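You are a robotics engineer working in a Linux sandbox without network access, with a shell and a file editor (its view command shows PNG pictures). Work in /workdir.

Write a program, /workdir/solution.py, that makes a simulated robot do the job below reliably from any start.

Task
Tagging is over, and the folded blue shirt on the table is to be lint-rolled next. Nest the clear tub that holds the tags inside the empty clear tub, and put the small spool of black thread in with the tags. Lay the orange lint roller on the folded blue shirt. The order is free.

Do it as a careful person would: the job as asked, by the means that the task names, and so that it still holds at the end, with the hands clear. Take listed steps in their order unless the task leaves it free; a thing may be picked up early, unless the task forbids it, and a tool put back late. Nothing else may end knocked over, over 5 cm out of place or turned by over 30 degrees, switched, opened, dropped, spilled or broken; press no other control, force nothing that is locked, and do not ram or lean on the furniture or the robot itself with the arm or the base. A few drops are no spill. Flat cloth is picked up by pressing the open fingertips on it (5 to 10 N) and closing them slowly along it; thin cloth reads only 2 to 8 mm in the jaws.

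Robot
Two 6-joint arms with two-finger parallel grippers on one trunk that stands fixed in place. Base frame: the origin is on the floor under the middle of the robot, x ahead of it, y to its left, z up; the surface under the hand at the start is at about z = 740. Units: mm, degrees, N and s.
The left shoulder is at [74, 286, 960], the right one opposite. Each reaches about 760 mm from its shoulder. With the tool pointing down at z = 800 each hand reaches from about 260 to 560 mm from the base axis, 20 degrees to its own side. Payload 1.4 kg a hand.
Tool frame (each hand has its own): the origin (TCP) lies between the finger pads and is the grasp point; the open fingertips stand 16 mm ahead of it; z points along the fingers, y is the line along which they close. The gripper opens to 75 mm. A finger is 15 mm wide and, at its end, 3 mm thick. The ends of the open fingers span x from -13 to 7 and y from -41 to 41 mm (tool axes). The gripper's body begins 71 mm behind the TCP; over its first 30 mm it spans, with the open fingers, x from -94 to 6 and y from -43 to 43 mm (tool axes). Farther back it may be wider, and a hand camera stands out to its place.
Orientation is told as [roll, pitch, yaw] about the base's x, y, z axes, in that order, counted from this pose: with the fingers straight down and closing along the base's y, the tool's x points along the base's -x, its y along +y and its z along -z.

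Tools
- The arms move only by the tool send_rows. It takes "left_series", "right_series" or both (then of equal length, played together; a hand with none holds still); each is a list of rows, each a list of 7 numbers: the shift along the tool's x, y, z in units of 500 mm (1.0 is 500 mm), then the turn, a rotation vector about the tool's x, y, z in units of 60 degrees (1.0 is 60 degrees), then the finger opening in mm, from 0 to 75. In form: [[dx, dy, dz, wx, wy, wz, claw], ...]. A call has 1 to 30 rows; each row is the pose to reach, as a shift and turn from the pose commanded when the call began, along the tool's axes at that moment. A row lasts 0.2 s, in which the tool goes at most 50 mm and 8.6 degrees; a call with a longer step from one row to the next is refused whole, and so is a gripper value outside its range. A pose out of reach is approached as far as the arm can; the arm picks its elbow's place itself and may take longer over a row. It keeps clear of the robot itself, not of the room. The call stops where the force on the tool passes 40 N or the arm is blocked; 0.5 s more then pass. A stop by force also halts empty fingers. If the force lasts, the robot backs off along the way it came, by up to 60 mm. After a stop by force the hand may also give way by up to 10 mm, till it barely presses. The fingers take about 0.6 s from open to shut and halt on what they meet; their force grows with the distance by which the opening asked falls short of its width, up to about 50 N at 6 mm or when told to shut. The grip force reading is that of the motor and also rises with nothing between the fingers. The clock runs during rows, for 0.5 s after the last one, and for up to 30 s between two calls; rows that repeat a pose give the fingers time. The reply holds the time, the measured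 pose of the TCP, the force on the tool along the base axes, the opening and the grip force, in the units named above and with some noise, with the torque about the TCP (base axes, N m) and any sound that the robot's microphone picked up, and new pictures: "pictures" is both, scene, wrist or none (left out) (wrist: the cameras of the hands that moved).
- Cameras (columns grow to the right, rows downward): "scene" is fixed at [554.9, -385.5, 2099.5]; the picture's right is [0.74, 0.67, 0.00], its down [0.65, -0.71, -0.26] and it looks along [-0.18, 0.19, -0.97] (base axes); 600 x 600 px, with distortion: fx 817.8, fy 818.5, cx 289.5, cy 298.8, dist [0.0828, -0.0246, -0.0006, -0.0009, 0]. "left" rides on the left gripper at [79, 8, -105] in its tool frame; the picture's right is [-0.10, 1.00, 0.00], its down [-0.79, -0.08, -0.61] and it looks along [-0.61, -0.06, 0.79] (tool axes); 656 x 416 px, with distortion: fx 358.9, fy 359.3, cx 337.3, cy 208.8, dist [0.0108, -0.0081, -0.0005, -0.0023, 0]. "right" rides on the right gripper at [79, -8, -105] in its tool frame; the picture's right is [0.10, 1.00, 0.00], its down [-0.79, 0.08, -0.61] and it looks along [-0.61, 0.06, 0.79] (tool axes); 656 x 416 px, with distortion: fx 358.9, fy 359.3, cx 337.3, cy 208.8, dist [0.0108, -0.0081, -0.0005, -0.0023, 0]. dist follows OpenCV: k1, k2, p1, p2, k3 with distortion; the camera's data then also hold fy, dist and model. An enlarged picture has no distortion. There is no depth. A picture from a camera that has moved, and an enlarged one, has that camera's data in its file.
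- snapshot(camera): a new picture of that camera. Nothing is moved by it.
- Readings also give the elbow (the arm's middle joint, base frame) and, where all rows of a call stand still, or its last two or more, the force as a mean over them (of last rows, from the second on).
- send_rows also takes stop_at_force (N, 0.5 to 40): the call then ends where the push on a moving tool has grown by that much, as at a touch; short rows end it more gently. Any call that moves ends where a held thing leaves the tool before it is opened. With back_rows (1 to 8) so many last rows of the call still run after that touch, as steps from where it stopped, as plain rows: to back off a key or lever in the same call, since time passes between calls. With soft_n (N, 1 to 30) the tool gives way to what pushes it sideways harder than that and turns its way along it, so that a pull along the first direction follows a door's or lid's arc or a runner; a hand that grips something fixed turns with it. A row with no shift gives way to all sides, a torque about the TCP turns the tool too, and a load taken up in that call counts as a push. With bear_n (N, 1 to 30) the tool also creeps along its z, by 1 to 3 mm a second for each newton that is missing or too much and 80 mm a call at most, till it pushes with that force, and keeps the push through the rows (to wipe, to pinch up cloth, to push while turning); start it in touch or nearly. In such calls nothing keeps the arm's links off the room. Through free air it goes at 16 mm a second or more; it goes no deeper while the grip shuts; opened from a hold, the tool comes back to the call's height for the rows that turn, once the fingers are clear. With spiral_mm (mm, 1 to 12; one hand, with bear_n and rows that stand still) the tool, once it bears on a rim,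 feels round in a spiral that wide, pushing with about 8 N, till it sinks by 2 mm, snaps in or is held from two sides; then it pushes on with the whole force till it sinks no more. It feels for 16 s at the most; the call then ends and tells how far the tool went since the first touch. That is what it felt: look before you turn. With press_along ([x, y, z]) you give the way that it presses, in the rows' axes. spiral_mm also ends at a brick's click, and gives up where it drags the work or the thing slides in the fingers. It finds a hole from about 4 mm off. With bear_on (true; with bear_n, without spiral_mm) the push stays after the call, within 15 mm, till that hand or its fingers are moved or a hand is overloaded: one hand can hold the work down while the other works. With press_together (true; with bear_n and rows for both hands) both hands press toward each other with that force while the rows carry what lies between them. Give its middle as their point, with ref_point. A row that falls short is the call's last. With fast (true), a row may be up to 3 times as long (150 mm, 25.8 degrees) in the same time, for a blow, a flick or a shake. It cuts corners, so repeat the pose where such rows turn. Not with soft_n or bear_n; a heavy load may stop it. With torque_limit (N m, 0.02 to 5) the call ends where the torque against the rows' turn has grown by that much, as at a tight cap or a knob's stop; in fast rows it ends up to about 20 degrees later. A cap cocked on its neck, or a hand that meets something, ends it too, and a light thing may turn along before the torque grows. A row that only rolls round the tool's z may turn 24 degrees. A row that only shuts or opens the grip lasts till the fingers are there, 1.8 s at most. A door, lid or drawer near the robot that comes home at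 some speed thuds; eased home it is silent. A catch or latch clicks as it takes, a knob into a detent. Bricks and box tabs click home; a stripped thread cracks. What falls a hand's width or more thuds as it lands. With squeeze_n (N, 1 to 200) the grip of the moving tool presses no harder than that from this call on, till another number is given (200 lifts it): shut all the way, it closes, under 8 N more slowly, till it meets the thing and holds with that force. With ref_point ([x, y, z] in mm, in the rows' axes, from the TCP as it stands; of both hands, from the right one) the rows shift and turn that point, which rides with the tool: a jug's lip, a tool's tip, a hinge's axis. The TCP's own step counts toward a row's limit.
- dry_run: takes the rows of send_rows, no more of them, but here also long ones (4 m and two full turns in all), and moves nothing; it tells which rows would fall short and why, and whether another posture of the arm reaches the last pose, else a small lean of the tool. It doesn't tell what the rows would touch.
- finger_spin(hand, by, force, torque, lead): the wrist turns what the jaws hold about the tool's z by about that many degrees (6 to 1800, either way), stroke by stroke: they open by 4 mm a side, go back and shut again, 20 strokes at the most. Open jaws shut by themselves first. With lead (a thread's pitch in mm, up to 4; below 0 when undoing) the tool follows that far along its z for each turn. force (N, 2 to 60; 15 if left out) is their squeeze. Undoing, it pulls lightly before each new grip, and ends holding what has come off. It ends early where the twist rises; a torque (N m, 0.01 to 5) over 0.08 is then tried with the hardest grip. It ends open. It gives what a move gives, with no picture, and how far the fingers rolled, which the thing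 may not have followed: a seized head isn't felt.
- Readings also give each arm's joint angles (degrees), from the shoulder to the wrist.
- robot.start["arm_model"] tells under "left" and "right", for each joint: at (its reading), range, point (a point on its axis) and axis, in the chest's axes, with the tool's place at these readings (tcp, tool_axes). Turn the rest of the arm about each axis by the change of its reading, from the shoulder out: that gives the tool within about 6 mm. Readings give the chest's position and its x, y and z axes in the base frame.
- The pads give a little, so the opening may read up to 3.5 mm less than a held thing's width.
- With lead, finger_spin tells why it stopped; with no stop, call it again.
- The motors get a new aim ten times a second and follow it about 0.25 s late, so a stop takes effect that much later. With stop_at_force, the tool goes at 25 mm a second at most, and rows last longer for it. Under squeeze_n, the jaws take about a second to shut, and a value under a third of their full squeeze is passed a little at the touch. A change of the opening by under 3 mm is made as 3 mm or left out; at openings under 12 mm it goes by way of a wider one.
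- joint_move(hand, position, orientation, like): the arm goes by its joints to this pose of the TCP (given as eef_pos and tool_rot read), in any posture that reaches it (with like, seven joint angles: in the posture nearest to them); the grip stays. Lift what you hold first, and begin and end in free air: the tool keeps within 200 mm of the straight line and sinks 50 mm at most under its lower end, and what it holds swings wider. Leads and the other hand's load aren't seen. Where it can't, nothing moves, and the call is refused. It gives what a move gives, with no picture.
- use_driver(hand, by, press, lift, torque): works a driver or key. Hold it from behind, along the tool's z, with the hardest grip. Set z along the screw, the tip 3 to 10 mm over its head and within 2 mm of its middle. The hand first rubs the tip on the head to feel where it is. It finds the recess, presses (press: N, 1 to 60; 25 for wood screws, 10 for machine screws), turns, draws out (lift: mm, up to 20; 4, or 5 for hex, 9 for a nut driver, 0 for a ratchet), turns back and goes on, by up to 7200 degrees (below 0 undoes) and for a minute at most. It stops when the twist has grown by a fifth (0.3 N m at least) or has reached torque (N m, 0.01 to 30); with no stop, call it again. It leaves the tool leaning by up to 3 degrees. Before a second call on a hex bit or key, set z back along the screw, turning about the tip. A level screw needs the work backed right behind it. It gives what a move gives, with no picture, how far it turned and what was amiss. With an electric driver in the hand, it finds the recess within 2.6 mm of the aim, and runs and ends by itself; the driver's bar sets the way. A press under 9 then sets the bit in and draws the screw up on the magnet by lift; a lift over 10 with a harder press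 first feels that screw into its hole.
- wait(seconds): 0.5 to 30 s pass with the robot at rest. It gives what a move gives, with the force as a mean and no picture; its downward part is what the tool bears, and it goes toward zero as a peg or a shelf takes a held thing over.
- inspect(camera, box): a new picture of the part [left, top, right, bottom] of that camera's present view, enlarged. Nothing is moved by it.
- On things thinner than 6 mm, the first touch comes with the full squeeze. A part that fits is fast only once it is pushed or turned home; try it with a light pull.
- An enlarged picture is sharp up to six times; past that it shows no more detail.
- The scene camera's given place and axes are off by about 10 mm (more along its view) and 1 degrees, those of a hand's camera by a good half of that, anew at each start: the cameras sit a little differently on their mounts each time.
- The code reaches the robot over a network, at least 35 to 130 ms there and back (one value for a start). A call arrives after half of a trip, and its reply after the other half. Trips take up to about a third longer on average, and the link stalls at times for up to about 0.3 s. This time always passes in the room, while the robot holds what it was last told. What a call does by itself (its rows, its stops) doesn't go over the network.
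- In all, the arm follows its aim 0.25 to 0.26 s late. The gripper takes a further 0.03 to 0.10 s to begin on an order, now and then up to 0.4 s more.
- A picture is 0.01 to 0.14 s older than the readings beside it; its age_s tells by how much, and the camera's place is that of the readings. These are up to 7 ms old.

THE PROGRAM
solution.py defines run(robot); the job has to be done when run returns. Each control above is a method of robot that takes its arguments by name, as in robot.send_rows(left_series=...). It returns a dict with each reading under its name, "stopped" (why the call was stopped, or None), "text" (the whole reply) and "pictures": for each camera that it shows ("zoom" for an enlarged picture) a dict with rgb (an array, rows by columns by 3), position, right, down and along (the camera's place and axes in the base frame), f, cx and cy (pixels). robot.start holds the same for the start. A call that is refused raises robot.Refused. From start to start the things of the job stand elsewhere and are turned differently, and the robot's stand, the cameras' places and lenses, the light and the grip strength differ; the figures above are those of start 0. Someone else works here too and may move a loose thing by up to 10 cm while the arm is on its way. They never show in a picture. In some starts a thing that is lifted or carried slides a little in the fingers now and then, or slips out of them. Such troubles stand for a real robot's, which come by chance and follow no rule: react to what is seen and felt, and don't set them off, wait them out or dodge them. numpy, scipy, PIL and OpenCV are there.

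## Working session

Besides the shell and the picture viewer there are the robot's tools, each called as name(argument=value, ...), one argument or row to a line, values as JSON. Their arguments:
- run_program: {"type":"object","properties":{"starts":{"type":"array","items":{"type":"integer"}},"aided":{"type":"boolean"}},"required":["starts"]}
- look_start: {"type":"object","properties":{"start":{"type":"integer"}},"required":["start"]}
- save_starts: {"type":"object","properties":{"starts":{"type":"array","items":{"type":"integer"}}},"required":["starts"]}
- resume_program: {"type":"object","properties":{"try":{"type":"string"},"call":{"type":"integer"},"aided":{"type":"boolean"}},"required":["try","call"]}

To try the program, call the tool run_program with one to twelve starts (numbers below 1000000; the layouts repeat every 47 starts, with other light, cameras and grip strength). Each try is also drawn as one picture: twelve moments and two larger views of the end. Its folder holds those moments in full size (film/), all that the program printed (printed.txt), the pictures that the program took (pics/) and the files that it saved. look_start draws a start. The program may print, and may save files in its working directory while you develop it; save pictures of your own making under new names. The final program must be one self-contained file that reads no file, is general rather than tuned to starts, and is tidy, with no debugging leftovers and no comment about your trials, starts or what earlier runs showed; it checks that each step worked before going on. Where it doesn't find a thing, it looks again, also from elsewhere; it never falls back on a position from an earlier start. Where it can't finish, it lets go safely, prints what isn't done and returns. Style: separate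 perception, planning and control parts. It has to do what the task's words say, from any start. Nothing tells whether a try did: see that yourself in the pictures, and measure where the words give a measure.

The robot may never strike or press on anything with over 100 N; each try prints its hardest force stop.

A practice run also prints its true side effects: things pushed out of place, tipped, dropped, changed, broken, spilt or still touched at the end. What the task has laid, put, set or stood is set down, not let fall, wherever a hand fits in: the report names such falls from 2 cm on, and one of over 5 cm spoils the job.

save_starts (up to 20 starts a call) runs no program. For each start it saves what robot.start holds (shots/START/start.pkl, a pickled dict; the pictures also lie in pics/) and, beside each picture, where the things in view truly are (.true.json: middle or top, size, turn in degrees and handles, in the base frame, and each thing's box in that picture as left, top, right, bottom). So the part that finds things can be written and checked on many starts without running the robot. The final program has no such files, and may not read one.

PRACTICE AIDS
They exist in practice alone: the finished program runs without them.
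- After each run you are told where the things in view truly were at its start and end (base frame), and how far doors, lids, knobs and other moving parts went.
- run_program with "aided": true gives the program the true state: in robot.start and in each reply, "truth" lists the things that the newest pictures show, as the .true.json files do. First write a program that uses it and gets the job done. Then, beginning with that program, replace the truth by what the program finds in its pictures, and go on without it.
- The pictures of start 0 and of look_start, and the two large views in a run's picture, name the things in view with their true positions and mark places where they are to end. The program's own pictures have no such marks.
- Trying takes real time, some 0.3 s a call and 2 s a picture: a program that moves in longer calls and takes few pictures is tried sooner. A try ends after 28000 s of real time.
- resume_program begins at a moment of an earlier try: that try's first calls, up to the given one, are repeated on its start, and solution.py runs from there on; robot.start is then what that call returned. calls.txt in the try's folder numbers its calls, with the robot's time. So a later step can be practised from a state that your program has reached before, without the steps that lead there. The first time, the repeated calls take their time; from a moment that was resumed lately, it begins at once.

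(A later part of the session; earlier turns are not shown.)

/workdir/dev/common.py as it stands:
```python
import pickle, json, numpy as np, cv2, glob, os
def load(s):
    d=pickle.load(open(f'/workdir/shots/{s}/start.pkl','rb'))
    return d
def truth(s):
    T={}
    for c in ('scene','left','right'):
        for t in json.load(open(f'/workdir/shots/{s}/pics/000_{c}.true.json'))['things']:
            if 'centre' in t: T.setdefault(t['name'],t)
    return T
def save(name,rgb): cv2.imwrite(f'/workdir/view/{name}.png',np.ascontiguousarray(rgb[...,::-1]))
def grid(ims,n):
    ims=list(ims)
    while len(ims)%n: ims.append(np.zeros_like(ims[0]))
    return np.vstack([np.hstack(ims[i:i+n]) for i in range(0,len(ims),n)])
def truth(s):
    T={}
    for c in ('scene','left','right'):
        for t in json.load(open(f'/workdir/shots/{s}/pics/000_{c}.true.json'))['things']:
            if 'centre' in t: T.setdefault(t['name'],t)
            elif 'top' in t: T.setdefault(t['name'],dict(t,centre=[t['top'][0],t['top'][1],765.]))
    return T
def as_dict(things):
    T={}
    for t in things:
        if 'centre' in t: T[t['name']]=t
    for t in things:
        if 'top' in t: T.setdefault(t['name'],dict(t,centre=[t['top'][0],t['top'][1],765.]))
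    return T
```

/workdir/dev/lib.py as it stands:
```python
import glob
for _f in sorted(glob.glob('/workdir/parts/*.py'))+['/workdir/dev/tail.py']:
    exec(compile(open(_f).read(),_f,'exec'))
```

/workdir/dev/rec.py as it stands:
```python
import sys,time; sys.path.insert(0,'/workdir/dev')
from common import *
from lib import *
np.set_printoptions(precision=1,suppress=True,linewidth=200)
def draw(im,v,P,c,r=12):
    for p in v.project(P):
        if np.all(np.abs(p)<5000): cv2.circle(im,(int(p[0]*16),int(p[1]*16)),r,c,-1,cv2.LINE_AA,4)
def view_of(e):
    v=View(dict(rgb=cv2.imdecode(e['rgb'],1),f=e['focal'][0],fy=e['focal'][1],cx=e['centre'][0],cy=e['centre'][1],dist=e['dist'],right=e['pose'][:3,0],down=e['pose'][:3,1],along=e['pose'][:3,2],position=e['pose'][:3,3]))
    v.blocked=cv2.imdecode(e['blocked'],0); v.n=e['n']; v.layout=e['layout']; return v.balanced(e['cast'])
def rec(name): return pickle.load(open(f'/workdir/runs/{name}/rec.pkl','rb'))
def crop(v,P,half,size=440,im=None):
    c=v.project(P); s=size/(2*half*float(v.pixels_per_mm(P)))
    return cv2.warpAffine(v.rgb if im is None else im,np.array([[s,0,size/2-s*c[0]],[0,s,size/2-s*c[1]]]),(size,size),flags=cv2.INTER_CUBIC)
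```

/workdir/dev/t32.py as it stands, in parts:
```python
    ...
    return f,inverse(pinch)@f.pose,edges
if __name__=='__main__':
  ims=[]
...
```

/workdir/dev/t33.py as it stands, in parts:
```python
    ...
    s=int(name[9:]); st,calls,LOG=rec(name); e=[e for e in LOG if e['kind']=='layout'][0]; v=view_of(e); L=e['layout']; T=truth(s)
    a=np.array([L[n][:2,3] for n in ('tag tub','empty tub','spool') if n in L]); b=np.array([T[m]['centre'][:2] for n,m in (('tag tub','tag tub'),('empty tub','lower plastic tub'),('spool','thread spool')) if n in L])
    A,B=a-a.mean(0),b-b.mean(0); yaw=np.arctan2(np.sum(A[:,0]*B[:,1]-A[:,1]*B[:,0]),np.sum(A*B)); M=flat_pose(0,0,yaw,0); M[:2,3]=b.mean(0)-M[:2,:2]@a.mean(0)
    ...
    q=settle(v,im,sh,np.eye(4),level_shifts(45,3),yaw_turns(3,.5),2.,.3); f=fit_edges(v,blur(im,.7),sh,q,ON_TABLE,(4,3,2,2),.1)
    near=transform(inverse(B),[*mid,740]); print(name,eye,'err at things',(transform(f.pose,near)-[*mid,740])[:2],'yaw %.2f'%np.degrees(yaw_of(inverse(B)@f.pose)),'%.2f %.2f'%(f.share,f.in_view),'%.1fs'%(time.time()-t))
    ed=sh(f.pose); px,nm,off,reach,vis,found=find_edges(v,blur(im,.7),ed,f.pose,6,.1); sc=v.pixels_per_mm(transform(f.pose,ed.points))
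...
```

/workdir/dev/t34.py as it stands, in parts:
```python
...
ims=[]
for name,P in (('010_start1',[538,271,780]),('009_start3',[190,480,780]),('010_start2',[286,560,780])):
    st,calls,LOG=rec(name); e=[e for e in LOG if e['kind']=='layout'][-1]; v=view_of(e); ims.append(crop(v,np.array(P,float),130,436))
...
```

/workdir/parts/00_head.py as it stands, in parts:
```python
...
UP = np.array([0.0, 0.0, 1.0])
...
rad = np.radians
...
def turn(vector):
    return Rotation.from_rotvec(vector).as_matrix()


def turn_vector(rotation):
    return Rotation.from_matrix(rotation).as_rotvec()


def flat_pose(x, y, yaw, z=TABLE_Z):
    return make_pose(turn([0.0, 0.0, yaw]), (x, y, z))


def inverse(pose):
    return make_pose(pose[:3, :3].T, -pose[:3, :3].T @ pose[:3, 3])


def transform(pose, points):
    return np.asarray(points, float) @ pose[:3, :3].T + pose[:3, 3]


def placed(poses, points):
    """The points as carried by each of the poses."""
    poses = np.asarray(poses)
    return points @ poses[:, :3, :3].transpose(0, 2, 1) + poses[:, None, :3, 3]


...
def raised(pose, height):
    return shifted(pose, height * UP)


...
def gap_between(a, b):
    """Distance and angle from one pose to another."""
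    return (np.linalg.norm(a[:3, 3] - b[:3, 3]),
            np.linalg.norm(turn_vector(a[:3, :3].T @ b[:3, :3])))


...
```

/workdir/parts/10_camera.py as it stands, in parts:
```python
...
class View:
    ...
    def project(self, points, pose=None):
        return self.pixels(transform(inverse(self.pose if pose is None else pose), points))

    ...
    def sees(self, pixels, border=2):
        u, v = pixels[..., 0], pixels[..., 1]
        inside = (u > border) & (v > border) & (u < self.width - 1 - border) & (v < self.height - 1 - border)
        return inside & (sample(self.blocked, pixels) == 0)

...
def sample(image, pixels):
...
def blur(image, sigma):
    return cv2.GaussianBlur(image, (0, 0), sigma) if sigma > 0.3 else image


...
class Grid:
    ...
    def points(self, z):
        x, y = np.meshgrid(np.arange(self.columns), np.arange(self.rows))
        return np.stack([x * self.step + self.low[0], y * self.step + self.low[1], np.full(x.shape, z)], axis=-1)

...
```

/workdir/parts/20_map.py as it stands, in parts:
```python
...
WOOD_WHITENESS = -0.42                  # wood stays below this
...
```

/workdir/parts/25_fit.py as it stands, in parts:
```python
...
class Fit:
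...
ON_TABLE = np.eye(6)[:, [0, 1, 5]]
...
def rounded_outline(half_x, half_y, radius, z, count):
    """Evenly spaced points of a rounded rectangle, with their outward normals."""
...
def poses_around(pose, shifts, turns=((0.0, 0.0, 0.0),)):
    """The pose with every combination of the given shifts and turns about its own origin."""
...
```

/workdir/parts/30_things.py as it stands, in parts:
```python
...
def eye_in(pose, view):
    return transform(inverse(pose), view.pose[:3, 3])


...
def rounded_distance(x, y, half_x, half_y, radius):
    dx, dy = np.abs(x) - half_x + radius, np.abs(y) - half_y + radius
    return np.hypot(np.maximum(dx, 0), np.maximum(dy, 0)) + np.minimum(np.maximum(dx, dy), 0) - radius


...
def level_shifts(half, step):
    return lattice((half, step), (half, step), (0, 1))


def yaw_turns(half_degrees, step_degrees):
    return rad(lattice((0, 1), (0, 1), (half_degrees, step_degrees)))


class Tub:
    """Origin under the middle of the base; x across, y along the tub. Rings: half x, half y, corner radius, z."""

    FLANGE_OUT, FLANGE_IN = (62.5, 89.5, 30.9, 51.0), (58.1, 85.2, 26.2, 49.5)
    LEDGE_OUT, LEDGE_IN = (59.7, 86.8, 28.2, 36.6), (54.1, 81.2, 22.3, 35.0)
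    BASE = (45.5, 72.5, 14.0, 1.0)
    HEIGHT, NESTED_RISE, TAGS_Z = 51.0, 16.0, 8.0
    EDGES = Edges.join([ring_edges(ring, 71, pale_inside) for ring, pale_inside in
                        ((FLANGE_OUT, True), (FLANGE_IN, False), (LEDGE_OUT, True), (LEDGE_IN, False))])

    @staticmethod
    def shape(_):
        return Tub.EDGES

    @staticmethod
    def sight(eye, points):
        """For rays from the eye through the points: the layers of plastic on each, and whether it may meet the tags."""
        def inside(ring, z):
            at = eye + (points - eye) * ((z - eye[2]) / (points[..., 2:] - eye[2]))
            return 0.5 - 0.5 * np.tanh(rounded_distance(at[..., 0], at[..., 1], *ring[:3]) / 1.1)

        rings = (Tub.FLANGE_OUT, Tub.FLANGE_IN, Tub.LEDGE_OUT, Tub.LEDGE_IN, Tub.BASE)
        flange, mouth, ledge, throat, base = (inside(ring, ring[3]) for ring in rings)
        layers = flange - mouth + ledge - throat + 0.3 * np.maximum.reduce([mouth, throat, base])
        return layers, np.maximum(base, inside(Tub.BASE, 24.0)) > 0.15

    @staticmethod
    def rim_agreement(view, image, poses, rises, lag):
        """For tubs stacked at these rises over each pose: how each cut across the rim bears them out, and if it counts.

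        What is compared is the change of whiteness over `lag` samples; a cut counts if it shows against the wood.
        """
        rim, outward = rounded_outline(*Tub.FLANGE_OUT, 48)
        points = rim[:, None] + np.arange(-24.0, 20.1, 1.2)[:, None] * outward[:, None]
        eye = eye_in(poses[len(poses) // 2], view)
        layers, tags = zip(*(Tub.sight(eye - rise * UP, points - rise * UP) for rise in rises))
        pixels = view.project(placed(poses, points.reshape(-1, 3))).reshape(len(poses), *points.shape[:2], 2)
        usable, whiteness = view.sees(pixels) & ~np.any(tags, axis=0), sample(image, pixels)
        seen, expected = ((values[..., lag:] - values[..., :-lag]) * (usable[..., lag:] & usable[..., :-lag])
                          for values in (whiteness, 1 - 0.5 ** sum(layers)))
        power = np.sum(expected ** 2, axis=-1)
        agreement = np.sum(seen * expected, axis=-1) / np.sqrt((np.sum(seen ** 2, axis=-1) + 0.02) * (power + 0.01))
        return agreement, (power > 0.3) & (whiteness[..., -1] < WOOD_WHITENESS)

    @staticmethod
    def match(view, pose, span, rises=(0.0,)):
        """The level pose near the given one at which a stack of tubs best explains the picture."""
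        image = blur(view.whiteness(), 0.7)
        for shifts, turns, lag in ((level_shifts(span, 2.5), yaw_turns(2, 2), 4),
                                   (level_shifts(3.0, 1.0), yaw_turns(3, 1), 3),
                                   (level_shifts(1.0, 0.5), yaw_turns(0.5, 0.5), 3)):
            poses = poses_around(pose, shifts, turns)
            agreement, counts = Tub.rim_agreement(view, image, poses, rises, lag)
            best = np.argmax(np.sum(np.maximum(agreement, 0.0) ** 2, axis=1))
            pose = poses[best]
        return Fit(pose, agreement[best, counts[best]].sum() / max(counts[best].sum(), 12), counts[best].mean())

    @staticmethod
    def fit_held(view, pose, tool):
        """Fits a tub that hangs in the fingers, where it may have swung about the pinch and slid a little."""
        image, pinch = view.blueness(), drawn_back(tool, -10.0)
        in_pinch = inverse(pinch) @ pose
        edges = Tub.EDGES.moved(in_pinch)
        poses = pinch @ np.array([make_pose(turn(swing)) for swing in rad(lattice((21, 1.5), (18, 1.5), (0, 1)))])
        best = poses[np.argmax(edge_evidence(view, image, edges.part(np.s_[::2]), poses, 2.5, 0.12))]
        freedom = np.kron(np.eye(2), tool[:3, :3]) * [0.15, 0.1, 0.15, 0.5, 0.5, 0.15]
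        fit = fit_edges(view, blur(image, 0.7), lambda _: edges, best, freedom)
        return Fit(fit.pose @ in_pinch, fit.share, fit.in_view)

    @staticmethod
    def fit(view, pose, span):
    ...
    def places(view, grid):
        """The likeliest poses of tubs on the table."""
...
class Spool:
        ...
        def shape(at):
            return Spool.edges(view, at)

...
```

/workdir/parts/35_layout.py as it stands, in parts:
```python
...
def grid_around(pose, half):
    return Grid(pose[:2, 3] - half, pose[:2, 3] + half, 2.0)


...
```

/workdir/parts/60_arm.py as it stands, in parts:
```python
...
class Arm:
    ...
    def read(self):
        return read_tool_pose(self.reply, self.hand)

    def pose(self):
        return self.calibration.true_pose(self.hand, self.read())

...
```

View /workdir/view/a.png

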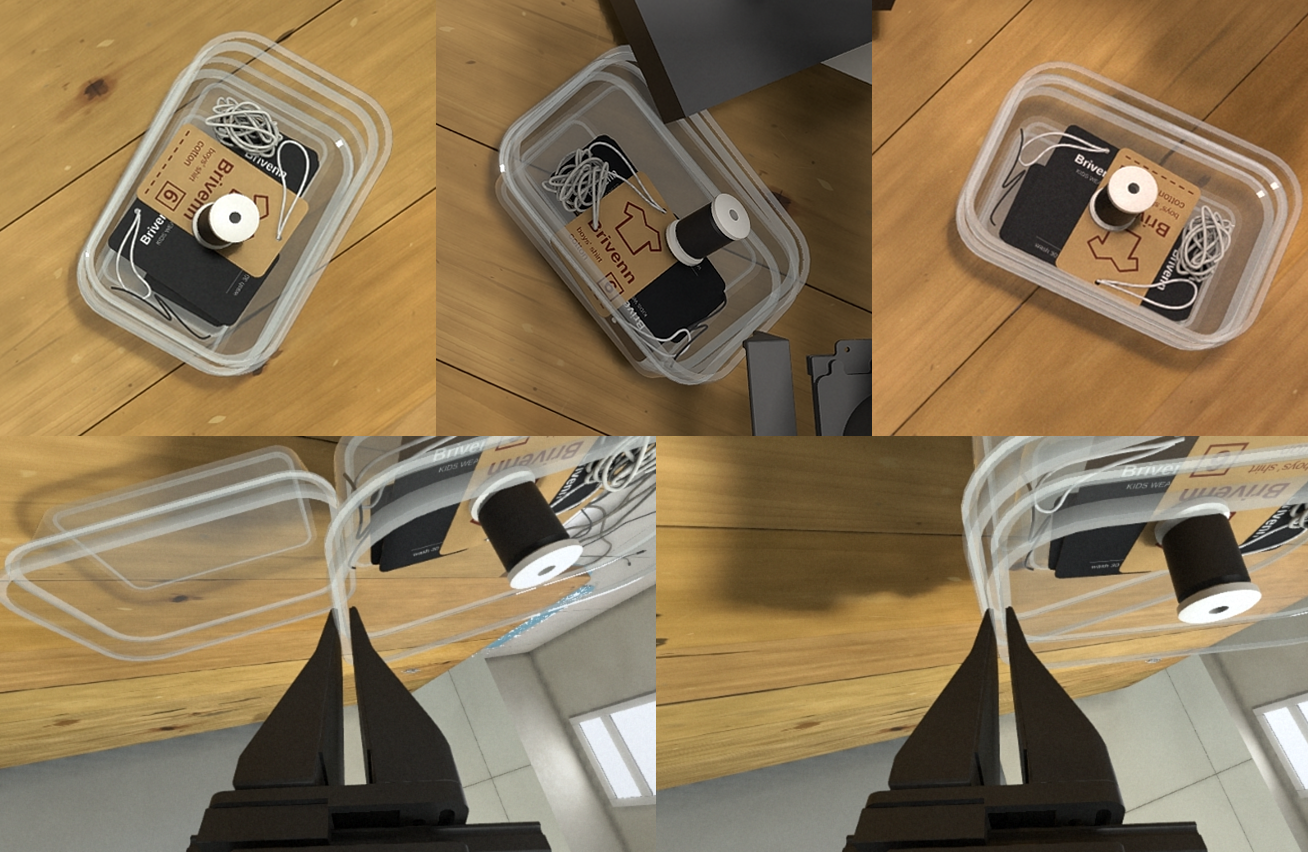

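```bash
cd /workdir && python3 - <<'EOF'
def between(p,a,b,new):
    s=open(p).read(); i=s.index(a); j=s.index(b,i) if b else len(s); open(p,'w').write(s[:i]+new+s[j:])
between('parts/30_things.py','''    @staticmethod
    def sight(''','''    @staticmethod
    def fit_held(''','''    @staticmethod
    def sight(eye, points):
        """For rays from the eye through the points: the layers of plastic on each, and whether it may meet the tags."""
        slope_x, slope_y = ((points[..., axis] - eye[..., axis]) / (points[..., 2] - eye[..., 2]) for axis in (0, 1))

        def inside(ring, z):
            x, y = eye[..., 0] + slope_x * (z - eye[..., 2]), eye[..., 1] + slope_y * (z - eye[..., 2])
            return 0.5 - 0.5 * np.tanh(rounded_distance(x, y, *ring[:3]) / 1.1)

        rings = (Tub.FLANGE_OUT, Tub.FLANGE_IN, Tub.LEDGE_OUT, Tub.LEDGE_IN, Tub.BASE)
        flange, mouth, ledge, throat, base = (inside(ring, ring[3]) for ring in rings)
        layers = flange - mouth + ledge - throat + 0.3 * np.maximum(np.maximum(mouth, throat), base)
        return layers, np.maximum(base, inside(Tub.BASE, 24.0)) > 0.15

    @staticmethod
    def cuts(count):
        """Rows of points across the rim, from inside to outside."""
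        rim, outward = rounded_outline(*Tub.FLANGE_OUT, count)
        return rim[:, None] + np.arange(-24.0, 20.1, 1.2)[:, None] * outward[:, None]

    @staticmethod
    def rim_agreement(view, image, poses, cuts, sights, lag):
        """How each cut across the rim of a tub at each pose bears out the sights along it, and whether it counts.

        What is compared is the change of whiteness over `lag` samples; a cut counts if it shows against the wood.
        """
        layers, tags = zip(*sights)
        pixels = view.project(placed(poses, cuts.reshape(-1, 3))).reshape(len(poses), *cuts.shape[:2], 2)
        usable, whiteness = view.sees(pixels) & (sum(tags) == 0), sample(image, pixels)
        seen, expected = ((values[..., lag:] - values[..., :-lag]) * (usable[..., lag:] & usable[..., :-lag])
                          for values in (whiteness, 1 - 0.5 ** sum(layers)))
        power = np.sum(expected ** 2, axis=-1)
        agreement = np.sum(seen * expected, axis=-1) / np.sqrt((np.sum(seen ** 2, axis=-1) + 0.02) * (power + 0.01))
        return agreement, (power > 0.3) & (whiteness[..., -1] < WOOD_WHITENESS)

    @staticmethod
    def best_match(poses, agreement, counts):
        best = np.argmax(np.sum(np.maximum(agreement, 0.0) ** 2, axis=1))
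        return Fit(poses[best], agreement[best, counts[best]].sum() / max(counts[best].sum(), 12), counts[best].mean())

    @staticmethod
    def match(view, pose, span, rises=(0.0,)):
        """The level pose near the given one at which tubs, stacked at these rises, best explain the picture."""
        image, cuts, fit = blur(view.whiteness(), 0.7), Tub.cuts(48), Fit(pose)
        for shifts, turns, lag in ((level_shifts(span, 2.5), yaw_turns(2, 2), 4),
                                   (level_shifts(3.0, 1.0), yaw_turns(3, 1), 3),
                                   (level_shifts(1.0, 0.5), yaw_turns(0.5, 0.5), 3)):
            poses, eye = poses_around(fit.pose, shifts, turns), eye_in(fit.pose, view)
            sights = [Tub.sight(eye - rise * UP, cuts - rise * UP) for rise in rises]
            fit = Tub.best_match(poses, *Tub.rim_agreement(view, image, poses, cuts, sights, lag))
        return fit

''')
EOF
cd dev; cat > t35.py <<'EOF'
from rec import *
from scipy.optimize import differential_evolution
def pair_agreement(view,image,poses,others,cuts,lag):
    sights=[]
    for at in (poses,others):
        back=np.linalg.inv(at)
        eye=placed(back,view.pose[None,:3,3])[:,None].astype(np.float32)
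        sights.append(Tub.sight(eye,placed(back@poses,cuts.reshape(-1,3)).reshape(-1,*cuts.shape).astype(np.float32)))
    return Tub.rim_agreement(view,image,poses,cuts,sights,lag)
RIM=flat_pose(0,0,0,44.)
def moved(pose,steps):
    P=np.tile(np.eye(4),(len(steps),1,1)); c=pose@RIM
    P[:,:3,:3]=turn(steps[:,3:])@c[:3,:3]; P[:,:3,3]=c[:3,3]+steps[:,:3]
    return P@inverse(RIM)
def fit_pair(view,upper,lower,spans,seed=0,it=120,pop=14):
    image=blur(view.whiteness(),.7); cuts=Tub.cuts(24)
    def poses(x): return moved(upper,x[:6].T),moved(lower,(ON_TABLE@x[6:]).T)
    def cost(x):
        U,Lo=poses(x)
        return -sum(np.sum(np.maximum(pair_agreement(view,image,a,b,cuts,4)[0],0)**2,axis=1) for a,b in ((U,Lo),(Lo,U)))
    r=differential_evolution(cost,[(-s,s) for s in spans],maxiter=it,popsize=pop,vectorized=True,updating='deferred',polish=False,seed=seed,tol=0.002,recombination=.9,mutation=(.4,.9))
    U,Lo=poses(r.x[:,None]); c=Tub.cuts(48)
    return [Tub.best_match(a,*pair_agreement(view,image,a,b,c,3)) for a,b in ((U,Lo),(Lo,U))],r
if __name__=='__main__':
  ims=[]
  for name,P in (('010_start1',[538,271,780]),('009_start3',[190,480,780]),('010_start2',[286,560,780])):
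    st,calls,LOG=rec(name); E=[e for e in LOG if e['kind']=='layout']; v=view_of(E[-1]); low=[e['layout']['empty tub'] for e in E if 'empty tub' in e['layout'] and 'tag tub' in e['layout'] and gap_between(e['layout']['empty tub'],e['layout']['tag tub'])[0]>50][-1]
    print(name,low[:2,3],[p[:2,3] for p in Tub.places(v,grid_around(low,150))[:2]])
    for seed in range(3):
        t=time.time(); (U,Lo),r=fit_pair(v,raised(low,25),low,[35,35,25,rad(30),rad(30),rad(20),15,15,rad(10)],seed)
        print('  ',U.pose[:3,3],np.degrees(turn_vector(U.pose[:3,:3]@low[:3,:3].T)),'%.2f %.2f'%(U.share,U.in_view),Lo.pose[:2,3],'%.2f'%Lo.share,'%.1f it%d %.1fs'%(r.fun,r.nit,time.time()-t))
    I=v.rgb.copy(); draw(I,v,transform(U.pose,Tub.EDGES.points[:71]),(255,0,0),14); draw(I,v,transform(Lo.pose,Tub.EDGES.points[:71]),(0,0,255),14); ims.append(crop(v,np.array(P,float),130,436,I))
  save('a',np.hstack(ims))
EOF
python3 t35.py
```

```text
010_start1 [542.5 264.5] [array([538.5, 270.5]), array([514.5, 328.5])]
   [531.9 277.8 766.7] [ 5.5  4.5 -2.3] 0.93 0.98 [537.6 271. ] 0.92 -43.6 it36 1.4s
   [532.1 276.8 768.8] [ 6.2  4.4 -2.1] 0.93 0.98 [537.5 271. ] 0.92 -43.6 it33 1.3s
   [532.  277.1 768.2] [ 5.8  4.5 -2.2] 0.93 1.00 [537.4 271. ] 0.92 -43.6 it43 1.7s
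009_start3 [173.  469.5] [array([ 85. , 407.5]), array([195. , 477.5])]
   [209.5 476.1 790.5] [-2.  -8.8  5.9] 0.67 0.83 [188.  473.8] 0.69 -27.3 it64 2.4s
   [209.4 476.1 790.4] [-2.2 -8.6  5.9] 0.67 0.83 [188.  473.8] 0.69 -27.2 it52 1.9s
   [200.5 486.6 754.2] [11.6 -3.6  2.3] 0.69 0.83 [188.  473.7] 0.67 -27.0 it50 1.9s
010_start2 [286. 572.] [array([284., 576.]), array([312., 632.])]
   [282.3 578.  755.9] [ 0.5 -1.  -1.7] 0.95 0.79 [282.5 576. ] 0.94 -42.1 it50 1.9s
   [281.4 578.2 755.3] [ 0.6  0.7 -1.5] 0.95 0.77 [282.5 575.8] 0.95 -42.1 it47 1.7s
   [287.  567.7 778.1] [ 0.8  6.4 -0.3] 0.90 0.98 [282.6 576.7] 0.90 -39.3 it44 1.6s
```

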